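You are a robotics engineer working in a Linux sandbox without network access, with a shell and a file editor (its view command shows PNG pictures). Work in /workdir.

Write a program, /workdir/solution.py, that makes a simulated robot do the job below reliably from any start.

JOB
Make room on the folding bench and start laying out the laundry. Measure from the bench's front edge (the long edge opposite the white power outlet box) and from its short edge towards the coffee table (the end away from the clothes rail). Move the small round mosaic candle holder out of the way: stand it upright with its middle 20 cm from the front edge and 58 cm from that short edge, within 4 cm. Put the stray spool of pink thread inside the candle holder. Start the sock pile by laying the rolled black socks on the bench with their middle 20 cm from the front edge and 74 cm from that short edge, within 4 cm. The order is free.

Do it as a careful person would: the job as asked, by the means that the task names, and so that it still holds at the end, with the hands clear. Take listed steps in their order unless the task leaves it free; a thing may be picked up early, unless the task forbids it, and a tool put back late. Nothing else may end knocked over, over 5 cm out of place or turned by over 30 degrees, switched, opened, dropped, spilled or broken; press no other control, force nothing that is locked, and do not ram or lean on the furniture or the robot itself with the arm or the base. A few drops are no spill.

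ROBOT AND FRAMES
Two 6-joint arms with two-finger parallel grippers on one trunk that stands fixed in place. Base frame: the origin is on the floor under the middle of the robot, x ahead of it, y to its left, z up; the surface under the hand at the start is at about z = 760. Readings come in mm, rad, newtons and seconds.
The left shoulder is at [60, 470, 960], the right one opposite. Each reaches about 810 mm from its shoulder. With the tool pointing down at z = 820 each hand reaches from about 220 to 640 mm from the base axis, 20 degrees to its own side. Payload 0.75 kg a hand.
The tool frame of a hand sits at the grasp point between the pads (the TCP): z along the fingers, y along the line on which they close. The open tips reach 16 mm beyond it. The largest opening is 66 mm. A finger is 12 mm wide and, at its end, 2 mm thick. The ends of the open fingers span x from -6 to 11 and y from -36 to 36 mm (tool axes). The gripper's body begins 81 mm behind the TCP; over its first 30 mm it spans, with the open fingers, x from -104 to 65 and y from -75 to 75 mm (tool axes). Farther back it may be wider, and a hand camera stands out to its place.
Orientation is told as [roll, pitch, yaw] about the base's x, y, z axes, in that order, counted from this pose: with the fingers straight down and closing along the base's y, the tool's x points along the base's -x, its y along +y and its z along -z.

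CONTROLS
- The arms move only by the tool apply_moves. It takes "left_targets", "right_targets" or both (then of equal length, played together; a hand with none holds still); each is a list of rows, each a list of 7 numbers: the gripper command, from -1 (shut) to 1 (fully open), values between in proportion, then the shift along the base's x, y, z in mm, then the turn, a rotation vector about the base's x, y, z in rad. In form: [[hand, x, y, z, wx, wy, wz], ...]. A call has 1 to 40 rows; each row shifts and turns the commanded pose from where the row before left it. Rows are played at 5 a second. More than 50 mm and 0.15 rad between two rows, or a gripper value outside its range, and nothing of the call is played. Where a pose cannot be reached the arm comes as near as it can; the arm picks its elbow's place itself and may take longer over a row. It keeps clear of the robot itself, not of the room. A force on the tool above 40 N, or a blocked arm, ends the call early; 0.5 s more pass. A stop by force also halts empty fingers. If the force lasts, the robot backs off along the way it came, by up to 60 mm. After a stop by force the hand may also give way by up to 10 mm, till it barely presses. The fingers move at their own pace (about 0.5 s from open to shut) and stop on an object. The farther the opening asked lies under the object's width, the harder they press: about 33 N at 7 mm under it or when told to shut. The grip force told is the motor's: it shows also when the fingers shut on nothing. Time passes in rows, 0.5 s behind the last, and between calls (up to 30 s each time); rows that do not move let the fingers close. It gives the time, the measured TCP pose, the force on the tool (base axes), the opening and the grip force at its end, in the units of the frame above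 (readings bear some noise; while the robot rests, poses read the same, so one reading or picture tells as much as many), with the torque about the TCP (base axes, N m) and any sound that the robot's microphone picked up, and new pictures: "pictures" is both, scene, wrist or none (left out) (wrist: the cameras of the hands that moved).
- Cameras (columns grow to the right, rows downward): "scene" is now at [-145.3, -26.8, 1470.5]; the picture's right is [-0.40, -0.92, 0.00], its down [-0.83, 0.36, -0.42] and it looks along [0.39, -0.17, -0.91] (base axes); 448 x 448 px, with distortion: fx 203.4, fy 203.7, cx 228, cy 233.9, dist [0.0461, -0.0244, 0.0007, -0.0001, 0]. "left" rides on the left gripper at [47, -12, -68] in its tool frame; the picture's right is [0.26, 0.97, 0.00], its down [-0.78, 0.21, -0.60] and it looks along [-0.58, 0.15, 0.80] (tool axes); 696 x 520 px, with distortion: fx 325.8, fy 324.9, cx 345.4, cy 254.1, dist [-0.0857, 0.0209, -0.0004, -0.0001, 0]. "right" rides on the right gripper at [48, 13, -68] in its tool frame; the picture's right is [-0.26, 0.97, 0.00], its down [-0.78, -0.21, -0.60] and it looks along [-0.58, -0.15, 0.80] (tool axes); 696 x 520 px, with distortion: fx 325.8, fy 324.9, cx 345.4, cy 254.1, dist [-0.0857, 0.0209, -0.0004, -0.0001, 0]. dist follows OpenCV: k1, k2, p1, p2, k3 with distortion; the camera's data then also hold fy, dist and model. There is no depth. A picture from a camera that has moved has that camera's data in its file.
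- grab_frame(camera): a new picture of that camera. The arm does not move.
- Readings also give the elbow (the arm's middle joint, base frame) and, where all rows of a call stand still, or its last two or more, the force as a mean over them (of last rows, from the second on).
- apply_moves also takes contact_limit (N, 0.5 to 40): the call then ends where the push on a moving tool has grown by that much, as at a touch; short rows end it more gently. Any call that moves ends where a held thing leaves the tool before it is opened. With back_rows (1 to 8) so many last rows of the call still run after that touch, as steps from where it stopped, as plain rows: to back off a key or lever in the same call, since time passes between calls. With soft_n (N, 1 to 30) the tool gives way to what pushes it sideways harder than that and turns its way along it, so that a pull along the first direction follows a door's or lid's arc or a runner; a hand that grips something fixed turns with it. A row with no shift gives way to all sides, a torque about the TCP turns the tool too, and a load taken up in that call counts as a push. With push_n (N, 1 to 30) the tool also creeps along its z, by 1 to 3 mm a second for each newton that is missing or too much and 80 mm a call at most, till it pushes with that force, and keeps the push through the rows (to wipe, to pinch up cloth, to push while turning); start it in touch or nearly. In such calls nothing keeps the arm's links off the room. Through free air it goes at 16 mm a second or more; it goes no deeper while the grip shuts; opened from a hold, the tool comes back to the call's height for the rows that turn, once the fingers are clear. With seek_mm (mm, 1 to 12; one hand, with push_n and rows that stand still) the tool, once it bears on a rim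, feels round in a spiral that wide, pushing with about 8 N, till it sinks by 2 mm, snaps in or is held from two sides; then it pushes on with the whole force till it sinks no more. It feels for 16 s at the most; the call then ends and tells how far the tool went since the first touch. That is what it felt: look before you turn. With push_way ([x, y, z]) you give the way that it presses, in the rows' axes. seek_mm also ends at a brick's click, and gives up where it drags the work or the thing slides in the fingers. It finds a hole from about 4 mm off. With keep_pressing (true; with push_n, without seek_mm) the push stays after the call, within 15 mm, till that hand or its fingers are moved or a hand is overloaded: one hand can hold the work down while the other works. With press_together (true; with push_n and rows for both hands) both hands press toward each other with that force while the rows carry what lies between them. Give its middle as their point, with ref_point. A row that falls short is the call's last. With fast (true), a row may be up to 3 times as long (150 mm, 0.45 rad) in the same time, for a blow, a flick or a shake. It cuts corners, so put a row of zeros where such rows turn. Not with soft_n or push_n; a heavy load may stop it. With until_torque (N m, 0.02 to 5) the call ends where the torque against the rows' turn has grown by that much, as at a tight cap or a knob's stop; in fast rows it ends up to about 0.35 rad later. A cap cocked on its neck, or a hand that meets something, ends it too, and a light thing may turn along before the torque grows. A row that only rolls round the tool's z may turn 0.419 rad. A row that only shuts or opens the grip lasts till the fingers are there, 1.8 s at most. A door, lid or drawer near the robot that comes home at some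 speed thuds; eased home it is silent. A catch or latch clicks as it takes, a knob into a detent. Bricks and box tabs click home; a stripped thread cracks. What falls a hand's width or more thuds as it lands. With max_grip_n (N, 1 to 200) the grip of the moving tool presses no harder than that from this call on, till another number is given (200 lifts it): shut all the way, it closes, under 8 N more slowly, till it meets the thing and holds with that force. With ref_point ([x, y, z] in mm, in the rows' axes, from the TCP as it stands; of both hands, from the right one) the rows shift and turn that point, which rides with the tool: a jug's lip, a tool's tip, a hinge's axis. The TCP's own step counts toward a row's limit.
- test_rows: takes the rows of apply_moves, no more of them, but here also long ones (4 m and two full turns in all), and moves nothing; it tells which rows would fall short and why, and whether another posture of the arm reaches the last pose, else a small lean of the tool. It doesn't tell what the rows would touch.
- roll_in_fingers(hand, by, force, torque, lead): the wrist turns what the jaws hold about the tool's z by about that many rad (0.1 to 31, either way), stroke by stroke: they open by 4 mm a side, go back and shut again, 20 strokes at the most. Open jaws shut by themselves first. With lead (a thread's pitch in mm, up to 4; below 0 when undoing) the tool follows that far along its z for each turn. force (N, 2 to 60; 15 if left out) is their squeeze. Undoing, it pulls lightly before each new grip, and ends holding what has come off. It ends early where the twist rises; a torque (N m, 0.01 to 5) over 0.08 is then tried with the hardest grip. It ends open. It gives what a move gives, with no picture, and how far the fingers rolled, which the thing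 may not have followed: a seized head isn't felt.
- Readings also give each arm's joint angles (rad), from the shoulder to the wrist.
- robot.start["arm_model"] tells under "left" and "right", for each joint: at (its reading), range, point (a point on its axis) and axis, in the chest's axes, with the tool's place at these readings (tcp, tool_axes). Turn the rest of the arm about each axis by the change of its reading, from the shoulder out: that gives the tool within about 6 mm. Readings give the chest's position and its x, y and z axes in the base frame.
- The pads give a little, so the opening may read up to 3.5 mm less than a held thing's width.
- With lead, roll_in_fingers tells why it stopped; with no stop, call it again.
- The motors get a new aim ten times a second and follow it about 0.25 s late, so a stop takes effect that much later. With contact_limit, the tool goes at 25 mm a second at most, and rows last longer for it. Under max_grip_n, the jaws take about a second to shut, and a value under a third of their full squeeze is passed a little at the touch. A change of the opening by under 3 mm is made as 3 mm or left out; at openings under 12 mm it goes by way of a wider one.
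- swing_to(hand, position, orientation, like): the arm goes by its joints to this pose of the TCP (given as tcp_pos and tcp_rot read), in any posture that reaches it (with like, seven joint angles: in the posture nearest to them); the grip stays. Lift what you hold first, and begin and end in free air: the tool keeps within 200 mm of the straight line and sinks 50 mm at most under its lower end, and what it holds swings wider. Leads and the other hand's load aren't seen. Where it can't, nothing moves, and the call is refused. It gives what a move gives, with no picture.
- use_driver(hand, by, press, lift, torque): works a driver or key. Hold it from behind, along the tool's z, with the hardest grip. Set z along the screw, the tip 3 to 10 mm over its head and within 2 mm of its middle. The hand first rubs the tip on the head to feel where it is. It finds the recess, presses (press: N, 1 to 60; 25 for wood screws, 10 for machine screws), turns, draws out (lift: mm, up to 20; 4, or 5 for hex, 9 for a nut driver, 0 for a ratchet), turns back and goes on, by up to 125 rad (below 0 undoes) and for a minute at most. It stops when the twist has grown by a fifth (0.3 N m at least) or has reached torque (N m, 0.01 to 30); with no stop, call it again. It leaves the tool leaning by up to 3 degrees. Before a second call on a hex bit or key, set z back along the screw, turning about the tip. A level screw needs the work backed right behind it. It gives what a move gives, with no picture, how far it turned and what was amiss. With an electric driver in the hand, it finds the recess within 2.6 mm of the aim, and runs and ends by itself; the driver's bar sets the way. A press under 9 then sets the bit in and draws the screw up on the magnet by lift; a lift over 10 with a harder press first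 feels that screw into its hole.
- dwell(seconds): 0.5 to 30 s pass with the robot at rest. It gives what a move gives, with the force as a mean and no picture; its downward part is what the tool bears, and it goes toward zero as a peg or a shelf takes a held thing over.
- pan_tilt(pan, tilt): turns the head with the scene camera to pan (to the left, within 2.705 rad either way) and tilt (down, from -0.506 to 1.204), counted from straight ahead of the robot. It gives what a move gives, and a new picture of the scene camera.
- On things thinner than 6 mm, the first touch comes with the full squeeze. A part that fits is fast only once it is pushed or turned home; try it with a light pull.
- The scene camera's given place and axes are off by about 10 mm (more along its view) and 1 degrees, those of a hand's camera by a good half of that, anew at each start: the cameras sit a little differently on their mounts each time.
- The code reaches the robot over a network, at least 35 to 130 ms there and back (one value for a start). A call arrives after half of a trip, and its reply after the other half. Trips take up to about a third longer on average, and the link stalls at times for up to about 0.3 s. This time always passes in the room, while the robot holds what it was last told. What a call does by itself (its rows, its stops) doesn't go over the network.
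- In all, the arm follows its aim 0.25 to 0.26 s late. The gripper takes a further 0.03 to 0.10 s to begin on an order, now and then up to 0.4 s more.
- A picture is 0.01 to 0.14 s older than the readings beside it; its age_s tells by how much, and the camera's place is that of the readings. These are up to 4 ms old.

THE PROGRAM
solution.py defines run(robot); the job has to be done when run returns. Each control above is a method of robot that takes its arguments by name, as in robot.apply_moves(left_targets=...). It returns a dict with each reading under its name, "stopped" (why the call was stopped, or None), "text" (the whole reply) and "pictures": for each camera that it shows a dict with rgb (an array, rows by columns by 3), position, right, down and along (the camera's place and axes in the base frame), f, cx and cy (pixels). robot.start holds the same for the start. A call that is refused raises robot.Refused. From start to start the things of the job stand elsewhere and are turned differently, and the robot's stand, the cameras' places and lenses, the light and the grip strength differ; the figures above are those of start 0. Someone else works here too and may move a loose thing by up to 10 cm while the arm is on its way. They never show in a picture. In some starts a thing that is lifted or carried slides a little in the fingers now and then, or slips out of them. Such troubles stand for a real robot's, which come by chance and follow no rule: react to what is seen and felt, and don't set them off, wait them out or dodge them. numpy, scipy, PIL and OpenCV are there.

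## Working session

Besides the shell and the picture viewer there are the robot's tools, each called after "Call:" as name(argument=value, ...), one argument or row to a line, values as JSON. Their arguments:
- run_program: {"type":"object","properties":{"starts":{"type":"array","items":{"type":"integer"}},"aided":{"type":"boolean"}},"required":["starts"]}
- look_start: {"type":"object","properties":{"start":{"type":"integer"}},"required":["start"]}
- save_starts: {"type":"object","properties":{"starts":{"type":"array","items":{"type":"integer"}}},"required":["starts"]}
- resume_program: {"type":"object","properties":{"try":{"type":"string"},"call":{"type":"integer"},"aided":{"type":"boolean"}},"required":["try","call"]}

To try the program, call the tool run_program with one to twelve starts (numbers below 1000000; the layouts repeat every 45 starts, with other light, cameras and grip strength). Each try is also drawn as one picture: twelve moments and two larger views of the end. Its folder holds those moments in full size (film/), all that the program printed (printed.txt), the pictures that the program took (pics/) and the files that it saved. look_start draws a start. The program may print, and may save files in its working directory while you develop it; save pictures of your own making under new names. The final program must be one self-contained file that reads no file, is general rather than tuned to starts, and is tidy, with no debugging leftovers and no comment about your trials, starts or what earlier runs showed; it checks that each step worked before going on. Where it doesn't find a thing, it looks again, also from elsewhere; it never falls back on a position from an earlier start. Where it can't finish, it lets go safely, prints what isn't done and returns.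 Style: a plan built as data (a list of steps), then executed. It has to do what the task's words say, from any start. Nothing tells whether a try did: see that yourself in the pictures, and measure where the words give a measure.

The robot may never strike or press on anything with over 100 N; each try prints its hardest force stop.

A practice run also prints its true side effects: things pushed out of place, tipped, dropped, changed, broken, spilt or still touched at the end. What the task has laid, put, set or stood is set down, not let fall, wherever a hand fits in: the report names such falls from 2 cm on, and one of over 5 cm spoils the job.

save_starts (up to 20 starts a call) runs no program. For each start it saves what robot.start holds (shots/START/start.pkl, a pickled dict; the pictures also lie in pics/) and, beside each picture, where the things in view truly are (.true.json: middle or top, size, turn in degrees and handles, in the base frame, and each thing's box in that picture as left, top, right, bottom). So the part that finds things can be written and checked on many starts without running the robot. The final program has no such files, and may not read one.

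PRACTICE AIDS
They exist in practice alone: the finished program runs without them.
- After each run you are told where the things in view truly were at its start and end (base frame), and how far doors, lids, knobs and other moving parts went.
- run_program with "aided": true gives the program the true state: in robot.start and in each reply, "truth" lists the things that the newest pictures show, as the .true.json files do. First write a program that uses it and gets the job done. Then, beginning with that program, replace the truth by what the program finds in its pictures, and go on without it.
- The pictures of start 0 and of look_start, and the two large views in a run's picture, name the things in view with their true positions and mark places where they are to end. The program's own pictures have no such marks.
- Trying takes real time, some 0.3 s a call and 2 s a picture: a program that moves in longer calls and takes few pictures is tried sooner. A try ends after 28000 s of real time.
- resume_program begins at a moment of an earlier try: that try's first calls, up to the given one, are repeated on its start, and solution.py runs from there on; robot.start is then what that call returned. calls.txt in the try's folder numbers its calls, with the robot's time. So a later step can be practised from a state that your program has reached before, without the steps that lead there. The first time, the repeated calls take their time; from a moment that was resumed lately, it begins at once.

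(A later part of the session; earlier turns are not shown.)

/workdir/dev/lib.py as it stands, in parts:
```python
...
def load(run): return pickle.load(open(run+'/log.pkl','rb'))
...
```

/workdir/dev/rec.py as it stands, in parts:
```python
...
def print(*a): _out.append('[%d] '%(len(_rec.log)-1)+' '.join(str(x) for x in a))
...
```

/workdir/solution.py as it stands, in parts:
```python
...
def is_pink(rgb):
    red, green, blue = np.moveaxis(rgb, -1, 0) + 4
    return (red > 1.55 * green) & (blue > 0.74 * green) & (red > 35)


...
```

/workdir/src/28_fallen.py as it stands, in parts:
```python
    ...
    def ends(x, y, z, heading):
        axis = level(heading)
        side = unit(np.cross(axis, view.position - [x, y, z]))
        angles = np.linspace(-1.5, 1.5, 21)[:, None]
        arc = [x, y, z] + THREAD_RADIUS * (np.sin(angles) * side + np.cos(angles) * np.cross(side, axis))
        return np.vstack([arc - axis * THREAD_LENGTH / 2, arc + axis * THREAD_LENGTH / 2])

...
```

View /workdir/view/s44.png

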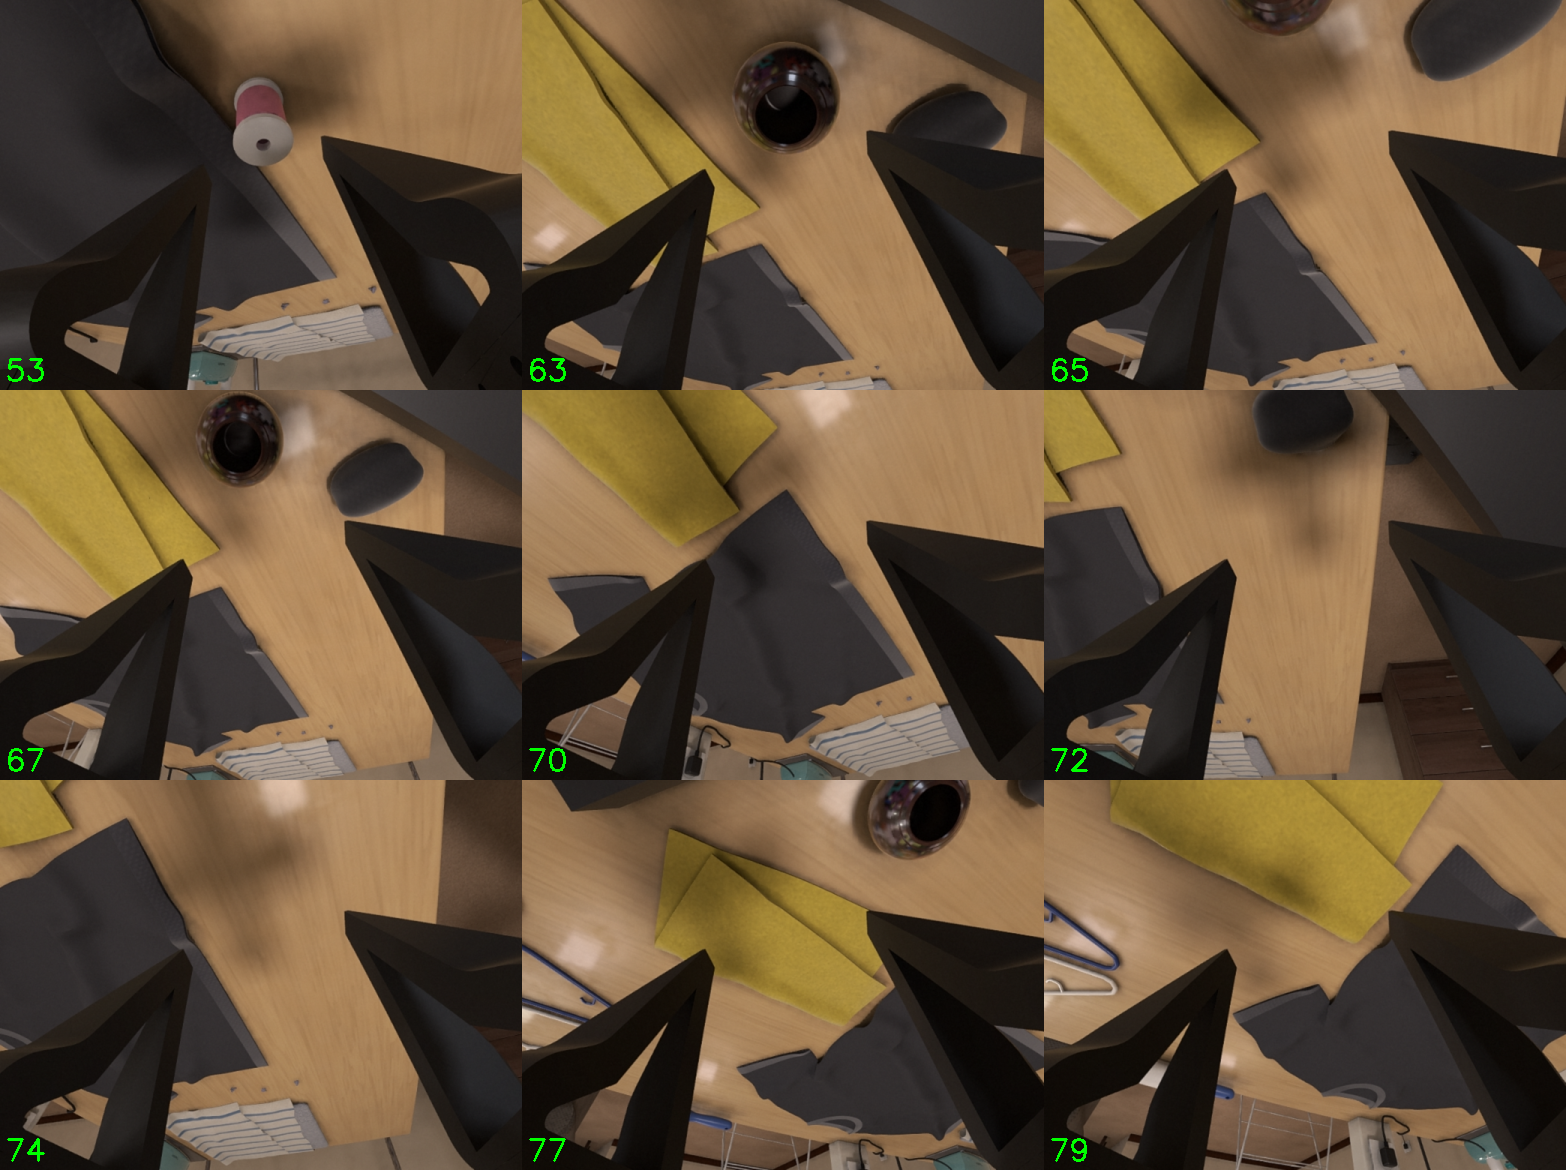

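```bash
cd /workdir && python3 - <<'E'
import cv2,numpy as np,glob,json
import solution as S
from scipy import ndimage
for f in sorted(glob.glob('runs/028_start44/pics/*_right.png')):
    i=int(f.split('/')[-1].split('_')[0])
    if i<50 or i>200: continue
    rgb=cv2.imread(f)[...,::-1].astype(np.float32)
    m=ndimage.binary_opening(S.is_pink(cv2.blur(rgb,(3,3))),iterations=1)
    l,n=ndimage.label(m)
    sz=np.bincount(l.ravel())[1:]
    out=[(int(sz[k]),[int(v) for v in ndimage.center_of_mass(l==k+1)][::-1],rgb[l==k+1].mean(0).round().astype(int).tolist()) for k in np.argsort(-sz)[:2] if sz[k]>30]
    print(i,np.round(json.load(open(f[:-3]+'json'))['position']),out)
a=[cv2.resize(cv2.imread(f)[0:260,60:448],None,fx=2,fy=2,interpolation=cv2.INTER_CUBIC) for f in ['runs/028_start44/pics/007_scene.png']+sorted(glob.glob('runs/028_start44/film/*.png'))[2:5]]
cv2.imwrite('view/s44.png',np.vstack([np.hstack(a[:2]),np.hstack(a[2:])]))
E
```

```text
50 [ 492. -194.  920.] [(1254, [347, 119], [121, 67, 71])]
53 [ 497. -190.  892.] [(2076, [344, 137], [109, 60, 64])]
63 [ 198. -362.  974.] [(177, [324, 98], [38, 20, 26]), (112, [372, 90], [39, 19, 16])]
65 [ 270. -319.  980.] [(58, [307, 1], [52, 31, 24]), (32, [338, 3], [53, 31, 24])]
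67 [ 214. -338. 1038.] [(324, [293, 35], [41, 22, 25]), (177, [324, 21], [41, 18, 15])]
70 [ 363. -328. 1041.] []
72 [ 227. -204. 1039.] []
74 [ 369. -196. 1043.] []
77 [ 214. -451. 1031.] [(477, [509, 22], [49, 27, 33]), (208, [565, 3], [44, 25, 20])]
79 [ 362. -462. 1041.] []
81 [ 480. -336. 1037.] []
84 [ 459. -223. 1025.] []
86 [ 224.  -87. 1034.] []
89 [ 478. -459. 1040.] [(233, [102, 247], [145, 64, 57])]
91 [ 337. -110. 1027.] []
94 [ 230. -579. 1028.] [(109, [470, 361], [164, 90, 82])]
96 [ 367. -593. 1041.] [(171, [351, 308], [152, 57, 48])]
99 [ 418. -141. 1021.] []
101 [ 529. -356. 1011.] []
103 [ 486. -588. 1028.] [(299, [241, 210], [111, 46, 40])]
106 [ 546. -245. 1002.] []
108 [ 563. -463. 1010.] []
111 [ 316.  -24. 1003.] []
113 [ 241. -722. 1027.] []
116 [ 379. -734. 1045.] []
118 [ 526. -144.  998.] []
121 [414. -36. 992.] []
123 [ 529. -568. 1005.] [(525, [123, 97], [115, 61, 57])]
125 [ 467. -707. 1024.] [(448, [379, 104], [153, 44, 36]), (180, [107, 482], [51, 22, 19])]
128 [ 637. -471.  996.] []
130 [ 551. -689. 1000.] []
132 [ 236. -846. 1031.] []
135 [ 346. -829. 1028.] [(438, [340, 477], [77, 35, 29]), (147, [292, 470], [46, 21, 18])]
137 [ 425. -792. 1014.] [(418, [253, 431], [84, 38, 32])]
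139 [ 529. -791.  995.] [(88, [179, 344], [73, 36, 29]), (62, [187, 333], [45, 21, 18])]
141 [ 223. -932. 1006.] [(407, [478, 400], [82, 36, 30]), (109, [427, 399], [49, 23, 20])]
144 [ 323. -909. 1004.] [(325, [382, 362], [85, 39, 32]), (116, [337, 361], [48, 22, 20])]
146 [ 422. -900.  993.] [(317, [302, 324], [81, 37, 31]), (94, [259, 325], [48, 22, 20])]
148 [  208. -1007.   990.] [(338, [479, 292], [84, 37, 31]), (98, [431, 294], [50, 24, 22])]
151 [ 198. -364.  962.] [(269, [369, 102], [39, 17, 14]), (250, [330, 113], [39, 21, 27])]
153 [ 367. -198. 1046.] []
155 [ 225. -203. 1038.] []
157 [ 334. -101. 1027.] []
160 [ 360. -329. 1033.] []
162 [ 224.  -90. 1042.] []
164 [ 215. -333. 1034.] [(351, [284, 38], [41, 23, 24]), (191, [316, 23], [43, 19, 16])]
166 [ 456. -225. 1030.] []
169 [ 418. -138. 1015.] [(39, [554, 179], [37, 22, 16]), (35, [576, 175], [39, 23, 17])]
171 [ 485. -334. 1028.] []
173 [ 312.  -26. 1007.] []
175 [ 363. -454. 1028.] []
178 [ 210. -458. 1037.] [(404, [512, 22], [48, 27, 33]), (203, [567, 4], [43, 25, 20])]
180 [ 543. -244. 1013.] []
182 [416. -36. 993.] []
184 [ 483. -458. 1030.] [(246, [93, 253], [152, 68, 61])]
187 [ 524. -143.  997.] []
189 [ 526. -353. 1011.] []
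191 [ 373. -594. 1032.] [(189, [348, 316], [155, 62, 52])]
193 [ 563. -465. 1019.] []
195 [ 229. -578. 1030.] [(104, [469, 358], [160, 89, 81])]
198 [ 485. -593. 1038.] [(297, [247, 198], [105, 44, 38])]
200 [ 529. -574. 1016.] [(524, [131, 86], [120, 62, 58])]
```

View /workdir/view/s44.png

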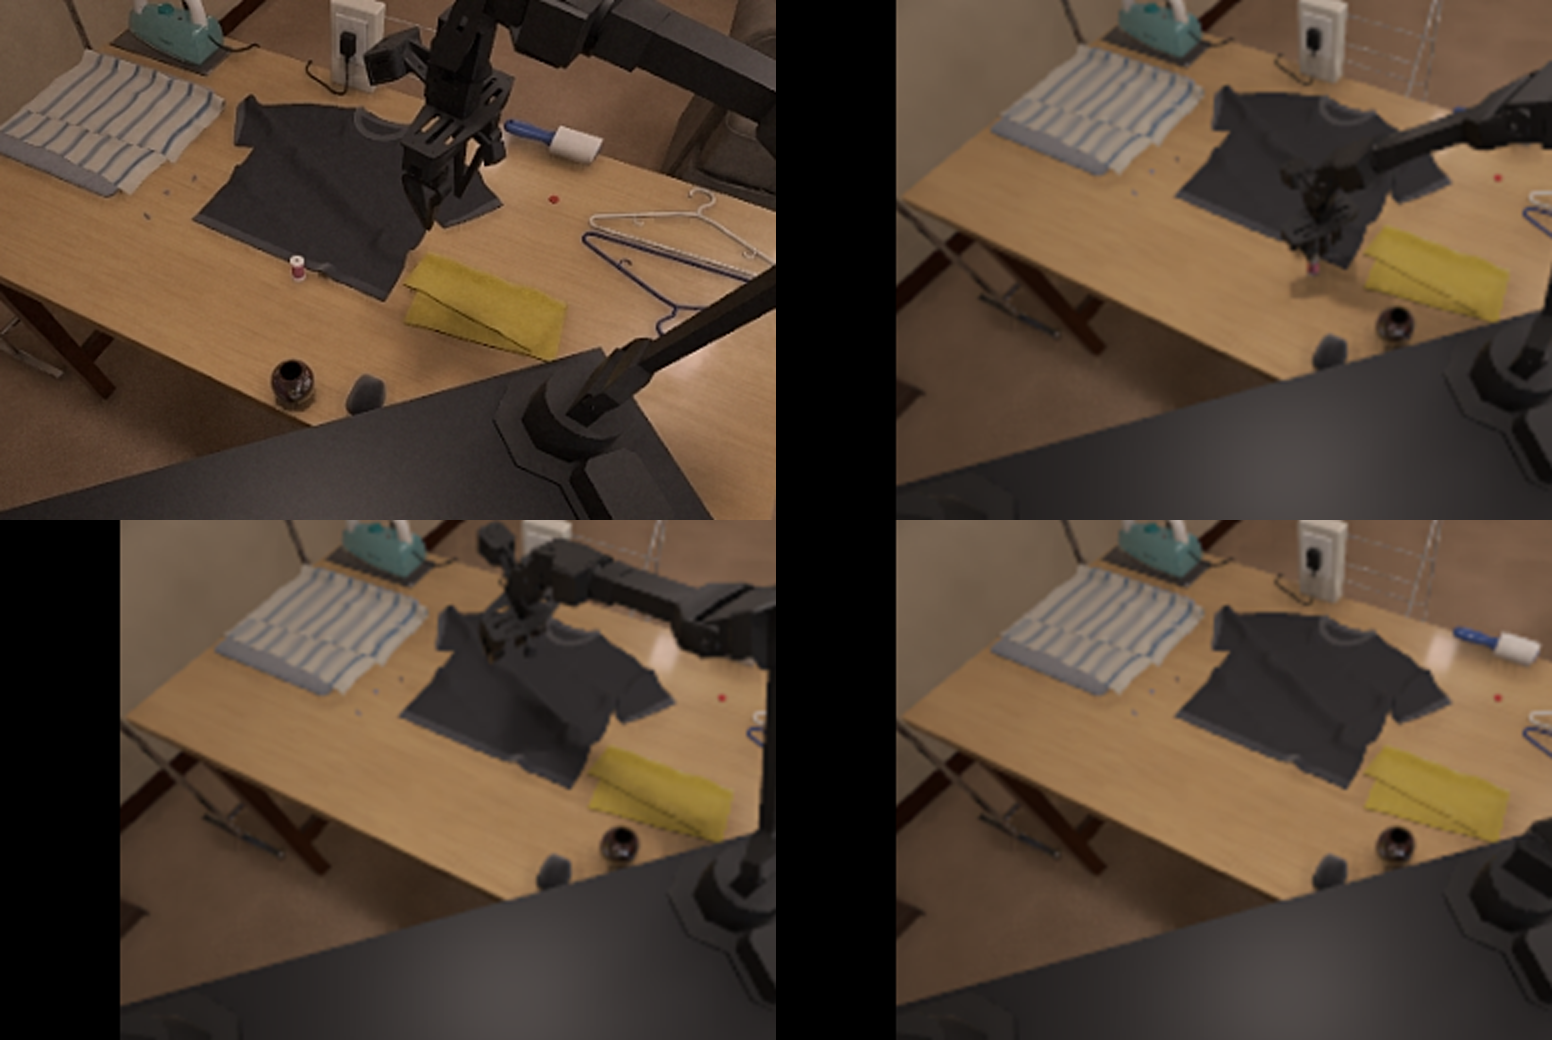

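```bash
cd /workdir && cp solution.py dev/solution_final_v1.py && cat > solution.py <<'E'
def run(robot):
    print(robot.start["text"][:900])
    for i in range(14):
        r = robot.grab_frame(camera="right" if i % 2 == 0 else "scene")
        print(r.get("t"), [(t["centre"], t.get("tilt")) for t in r.get("truth", []) if "spool" in t["name"]])
        if i % 2 and i > 4:
            r = robot.dwell(seconds=0.5)
            print([l for l in r["text"].split("\n") if "sound" in l or "heard" in l or "thud" in l])
E
```

```text
(no output)
```

Call:
resume_program(
  try="028_start44",
  call=50,
  aided=true,
)

```text
start 44: the program ran to its end; ended at 72 s after 19 calls; force stops 0; side effects: thread is still touched; picture: runs/029_start44/film.png
truly, at the start (base frame, mm): mosaic candle holder middle [293.0, -83.0, 794.0], turned -116.0 degrees; front of the bench top [247.0, -247.0, 760.0], turned -135.0 degrees; thread spool middle [558.0, -163.0, 781.0], turned -40.0 degrees; rolled socks middle [234.0, -201.0, 781.0]; washcloth middle [372.0, -497.0, 766.0], its own corners [[381.0, -330.0, 763.0], [207.0, -568.0, 763.0], [240.0, -535.0, 769.0], [474.0, -363.0, 763.0]], 59% lying open
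truly, at the end (base frame, mm): mosaic candle holder middle [249.0, -345.0, 794.0], turned 176.0 degrees; front of the bench top [247.0, -247.0, 760.0], turned -135.0 degrees; thread spool middle [321.0, -305.0, 799.0], turned -61.0 degrees; rolled socks middle [234.0, -201.0, 781.0]; washcloth middle [372.0, -497.0, 766.0], its own corners [[381.0, -330.0, 763.0], [207.0, -568.0, 763.0], [240.0, -535.0, 769.0], [474.0, -363.0, 763.0]], 59% lying open
t: 65.9
left_tcp_pos: [326.7, 449.3, 1059.2]
left_tcp_rot: [-0.003, 0.002, -0.075]
left_wrist_force: [2.7, 0.7, 0.7]
left_ft_torque: [-0.02, 0.05, -0.01]
left_width: 66.0
left_grasp_force: 0.1
left_joint angles: [0.075, -0.3, 0.0, 1.888, 0.003, 1.557, -0.002]
left_elbow: [28.0, 471.9, 1264.0]
right_tcp_pos: [318.2, -306.5, 834.1]
right_tcp_rot: [0.023, -0.187, 0.033]
right_wrist_force: [10.0, 6.2, -5.7]
right_ft_torque: [-0.19, 0.31, -0.09]
right_width: 26.5
right_grasp_force: 33.3
right_joint angles: [0.62, 0.051, 0.0, 2.375, -0.159, 0.553, 0.71]
right_elbow: [121.0, -426.9, 1257.0]
right joints allow a turn about the tool's z of: [2.269, -3.665]
chest position: [0.1, 0.1, 960.0]
chest axes: [[1.0, 0.0, 0.0], [0.0, 1.0, 0.0], [0.0, 0.0, 1.0]]
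head pan, tilt: [-0.3, 1.197]
None [([322.0, -305.0, 799.0], 0)]
None [([322.0, -305.0, 799.0], 0)]
None [([322.0, -305.0, 799.0], 0)]
None [([322.0, -305.0, 799.0], 0)]
None [([322.0, -305.0, 799.0], 0)]
None [([322.0, -305.0, 799.0], 0)]
[]
None [([322.0, -305.0, 799.0], 0)]
None [([322.0, -305.0, 799.0], 0)]
[]
None [([322.0, -305.0, 799.0], 0)]
None [([322.0, -305.0, 799.0], 0)]
[]
None [([322.0, -305.0, 799.0], 0)]
None [([322.0, -305.0, 799.0], 0)]
[]
None [([322.0, -305.0, 799.0], 0)]
None [([322.0, -305.0, 799.0], 0)]
[]
```

```bash
cd /workdir && cp solution.py dev/peek.py && cp dev/solution_final_v1.py solution.py && cmp solution.py runs/028_start44/solution.py && echo restored; ls -t runs | head -2
```

```text
restored
029_start44
028_start44
```

```bash
cd /workdir && cp dev/peek.py solution.py
```

```text
(no output)
```

Call:
resume_program(
  try="028_start44",
  call=51,
  aided=true,
)

```text
start 44: the program ran to its end; ended at 73 s after 19 calls; force stops 0; side effects: thread is still touched; picture: runs/030_start44/film.png
truly, at the start (base frame, mm): mosaic candle holder middle [293.0, -83.0, 794.0], turned -116.0 degrees; front of the bench top [247.0, -247.0, 760.0], turned -135.0 degrees; thread spool middle [558.0, -163.0, 781.0], turned -40.0 degrees; rolled socks middle [234.0, -201.0, 781.0]; washcloth middle [372.0, -497.0, 766.0], its own corners [[381.0, -330.0, 763.0], [207.0, -568.0, 763.0], [240.0, -535.0, 769.0], [474.0, -363.0, 763.0]], 59% lying open
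truly, at the end (base frame, mm): mosaic candle holder middle [249.0, -345.0, 794.0], turned 176.0 degrees; front of the bench top [247.0, -247.0, 760.0], turned -135.0 degrees; thread spool middle [325.0, -302.0, 870.0], turned -61.0 degrees; rolled socks middle [234.0, -201.0, 781.0]; washcloth middle [372.0, -497.0, 766.0], its own corners [[381.0, -330.0, 763.0], [207.0, -568.0, 763.0], [240.0, -535.0, 769.0], [474.0, -363.0, 763.0]], 59% lying open
t: 67.5
left_tcp_pos: [326.6, 449.3, 1059.3]
left_tcp_rot: [-0.003, 0.002, -0.075]
left_wrist_force: [2.6, 0.7, 0.7]
left_ft_torque: [-0.02, 0.05, -0.01]
left_width: 66.0
left_grasp_force: 0.1
left_joint angles: [0.075, -0.3, 0.0, 1.888, 0.003, 1.557, -0.002]
left_elbow: [28.0, 471.9, 1264.0]
right_tcp_pos: [318.8, -303.3, 903.0]
right_tcp_rot: [0.023, -0.195, 0.039]
right_wrist_force: [0.2, -0.2, -11.0]
right_ft_torque: [0.19, -0.37, 0.08]
right_width: 26.5
right_grasp_force: 33.3
right_joint angles: [0.63, -0.122, 0.0, 2.279, -0.122, 0.813, 0.665]
right_elbow: [78.0, -456.9, 1265.0]
right joints allow a turn about the tool's z of: [2.269, -3.665]
chest position: [0.1, 0.1, 960.0]
chest axes: [[1.0, 0.0, 0.0], [0.0, 1.0, 0.0], [0.0, 0.0, 1.0]]
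head pan, tilt: [-0.3, 1.197]
None [([324.0, -303.0, 868.0], 0)]
None [([324.0, -303.0, 868.0], 0)]
None [([324.0, -303.0, 868.0], 0)]
None [([324.0, -303.0, 868.0], 0)]
None [([324.0, -303.0, 868.0], 0)]
None [([324.0, -303.0, 868.0], 0)]
[]
None [([324.0, -303.0, 869.0], 0)]
None [([324.0, -303.0, 869.0], 0)]
[]
None [([324.0, -302.0, 869.0], 0)]
None [([324.0, -302.0, 869.0], 0)]
[]
None [([325.0, -302.0, 869.0], 0)]
None [([325.0, -302.0, 869.0], 0)]
[]
None [([325.0, -302.0, 870.0], 0)]
None [([325.0, -302.0, 870.0], 0)]
[]
```

```bash
cd /workdir && cp dev/solution_final_v1.py solution.py && cmp solution.py runs/028_start44/solution.py && echo restored; ls -t runs | head -2; ls runs/030_start44/pics | grep png
```

```text
restored
030_start44
029_start44
064_right.png
065_scene.png
066_right.png
067_scene.png
068_right.png
069_scene.png
071_right.png
072_scene.png
074_right.png
075_scene.png
077_right.png
078_scene.png
080_right.png
081_scene.png
```

```bash
cd /workdir && cmp solution.py runs/028_start35/solution.py && cmp solution.py runs/027_start123/solution.py && echo "solution.py is the tested file" && python3 -c "import solution; print('imports')"; grep -nE "truth|open\(|pickle|DBG|sleep|imread|imwrite" solution.py; python3 - <<'E'
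import cv2,numpy as np
cv2.imwrite('view/ends.png',np.vstack([cv2.imread(f'runs/028_start{s}/film.png')[600:] for s in (35,41)]))
R={35:((318,-177),(317,-277),(432,-162)),36:((318,-177),(311,-284),(424,-174)),37:((318,-177),(320,-280),(431,-166)),38:((247,-247),(244,-346),(355,-229)),39:((318,-247),(316,-356),(428,-240)),40:((354,-141),(352,-245),(463,-132)),41:((247,-247),(238,-358),(355,-243)),42:((318,-177),(325,-275),(435,-162)),43:((247,-247),(237,-349),(345,-241)),44:((247,-247),(248,-345),(358,-235))}
for s,v in R.items():
    t,h,k=map(np.array,v);print(s,'holder',round(np.hypot(*(h-t-(-7,-106)))),'socks',round(np.hypot(*(k-t-(106,7)))))
E
```

```text
solution.py is the tested file
imports
35 holder 8 socks 11
36 holder 1 socks 4
37 holder 9 socks 8
38 holder 8 socks 11
39 holder 6 socks 4
40 holder 5 socks 4
41 holder 5 socks 4
42 holder 16 socks 14
43 holder 5 socks 8
44 holder 11 socks 7
```

View /workdir/view/ends.png

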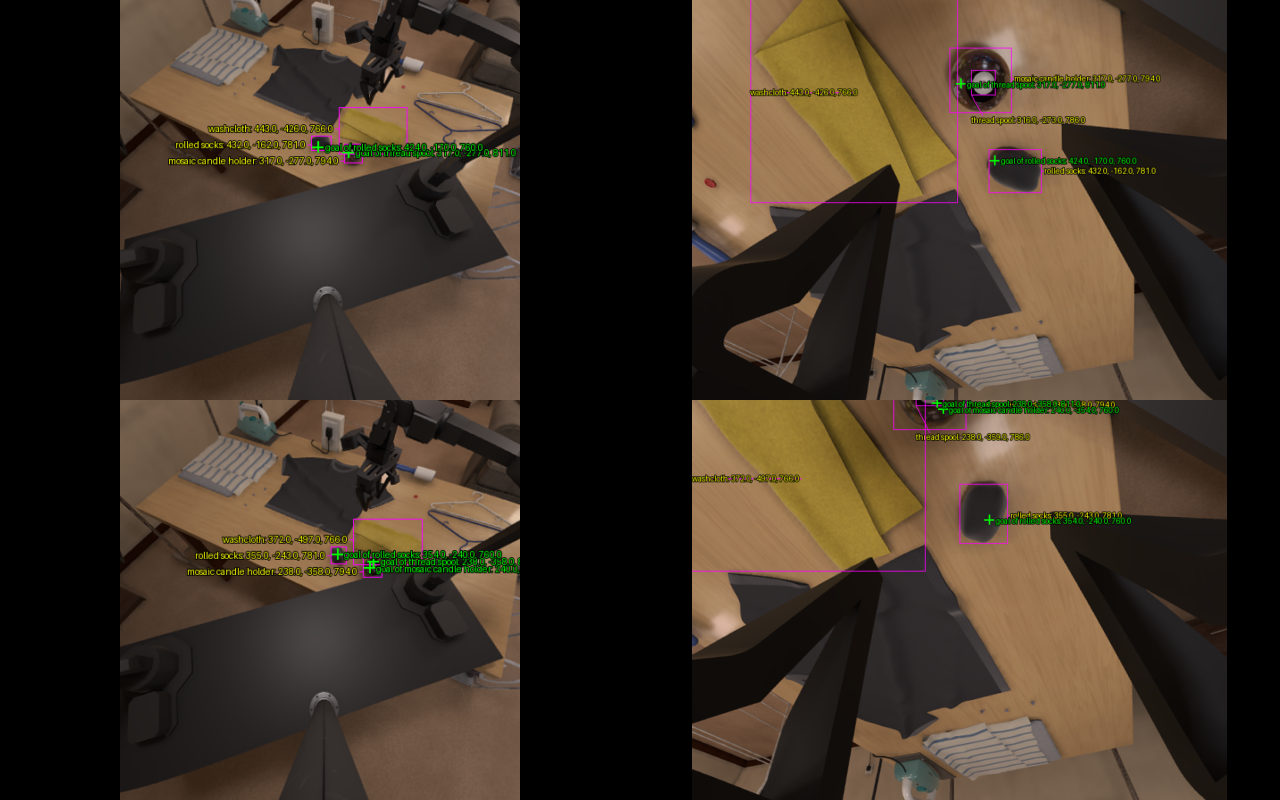

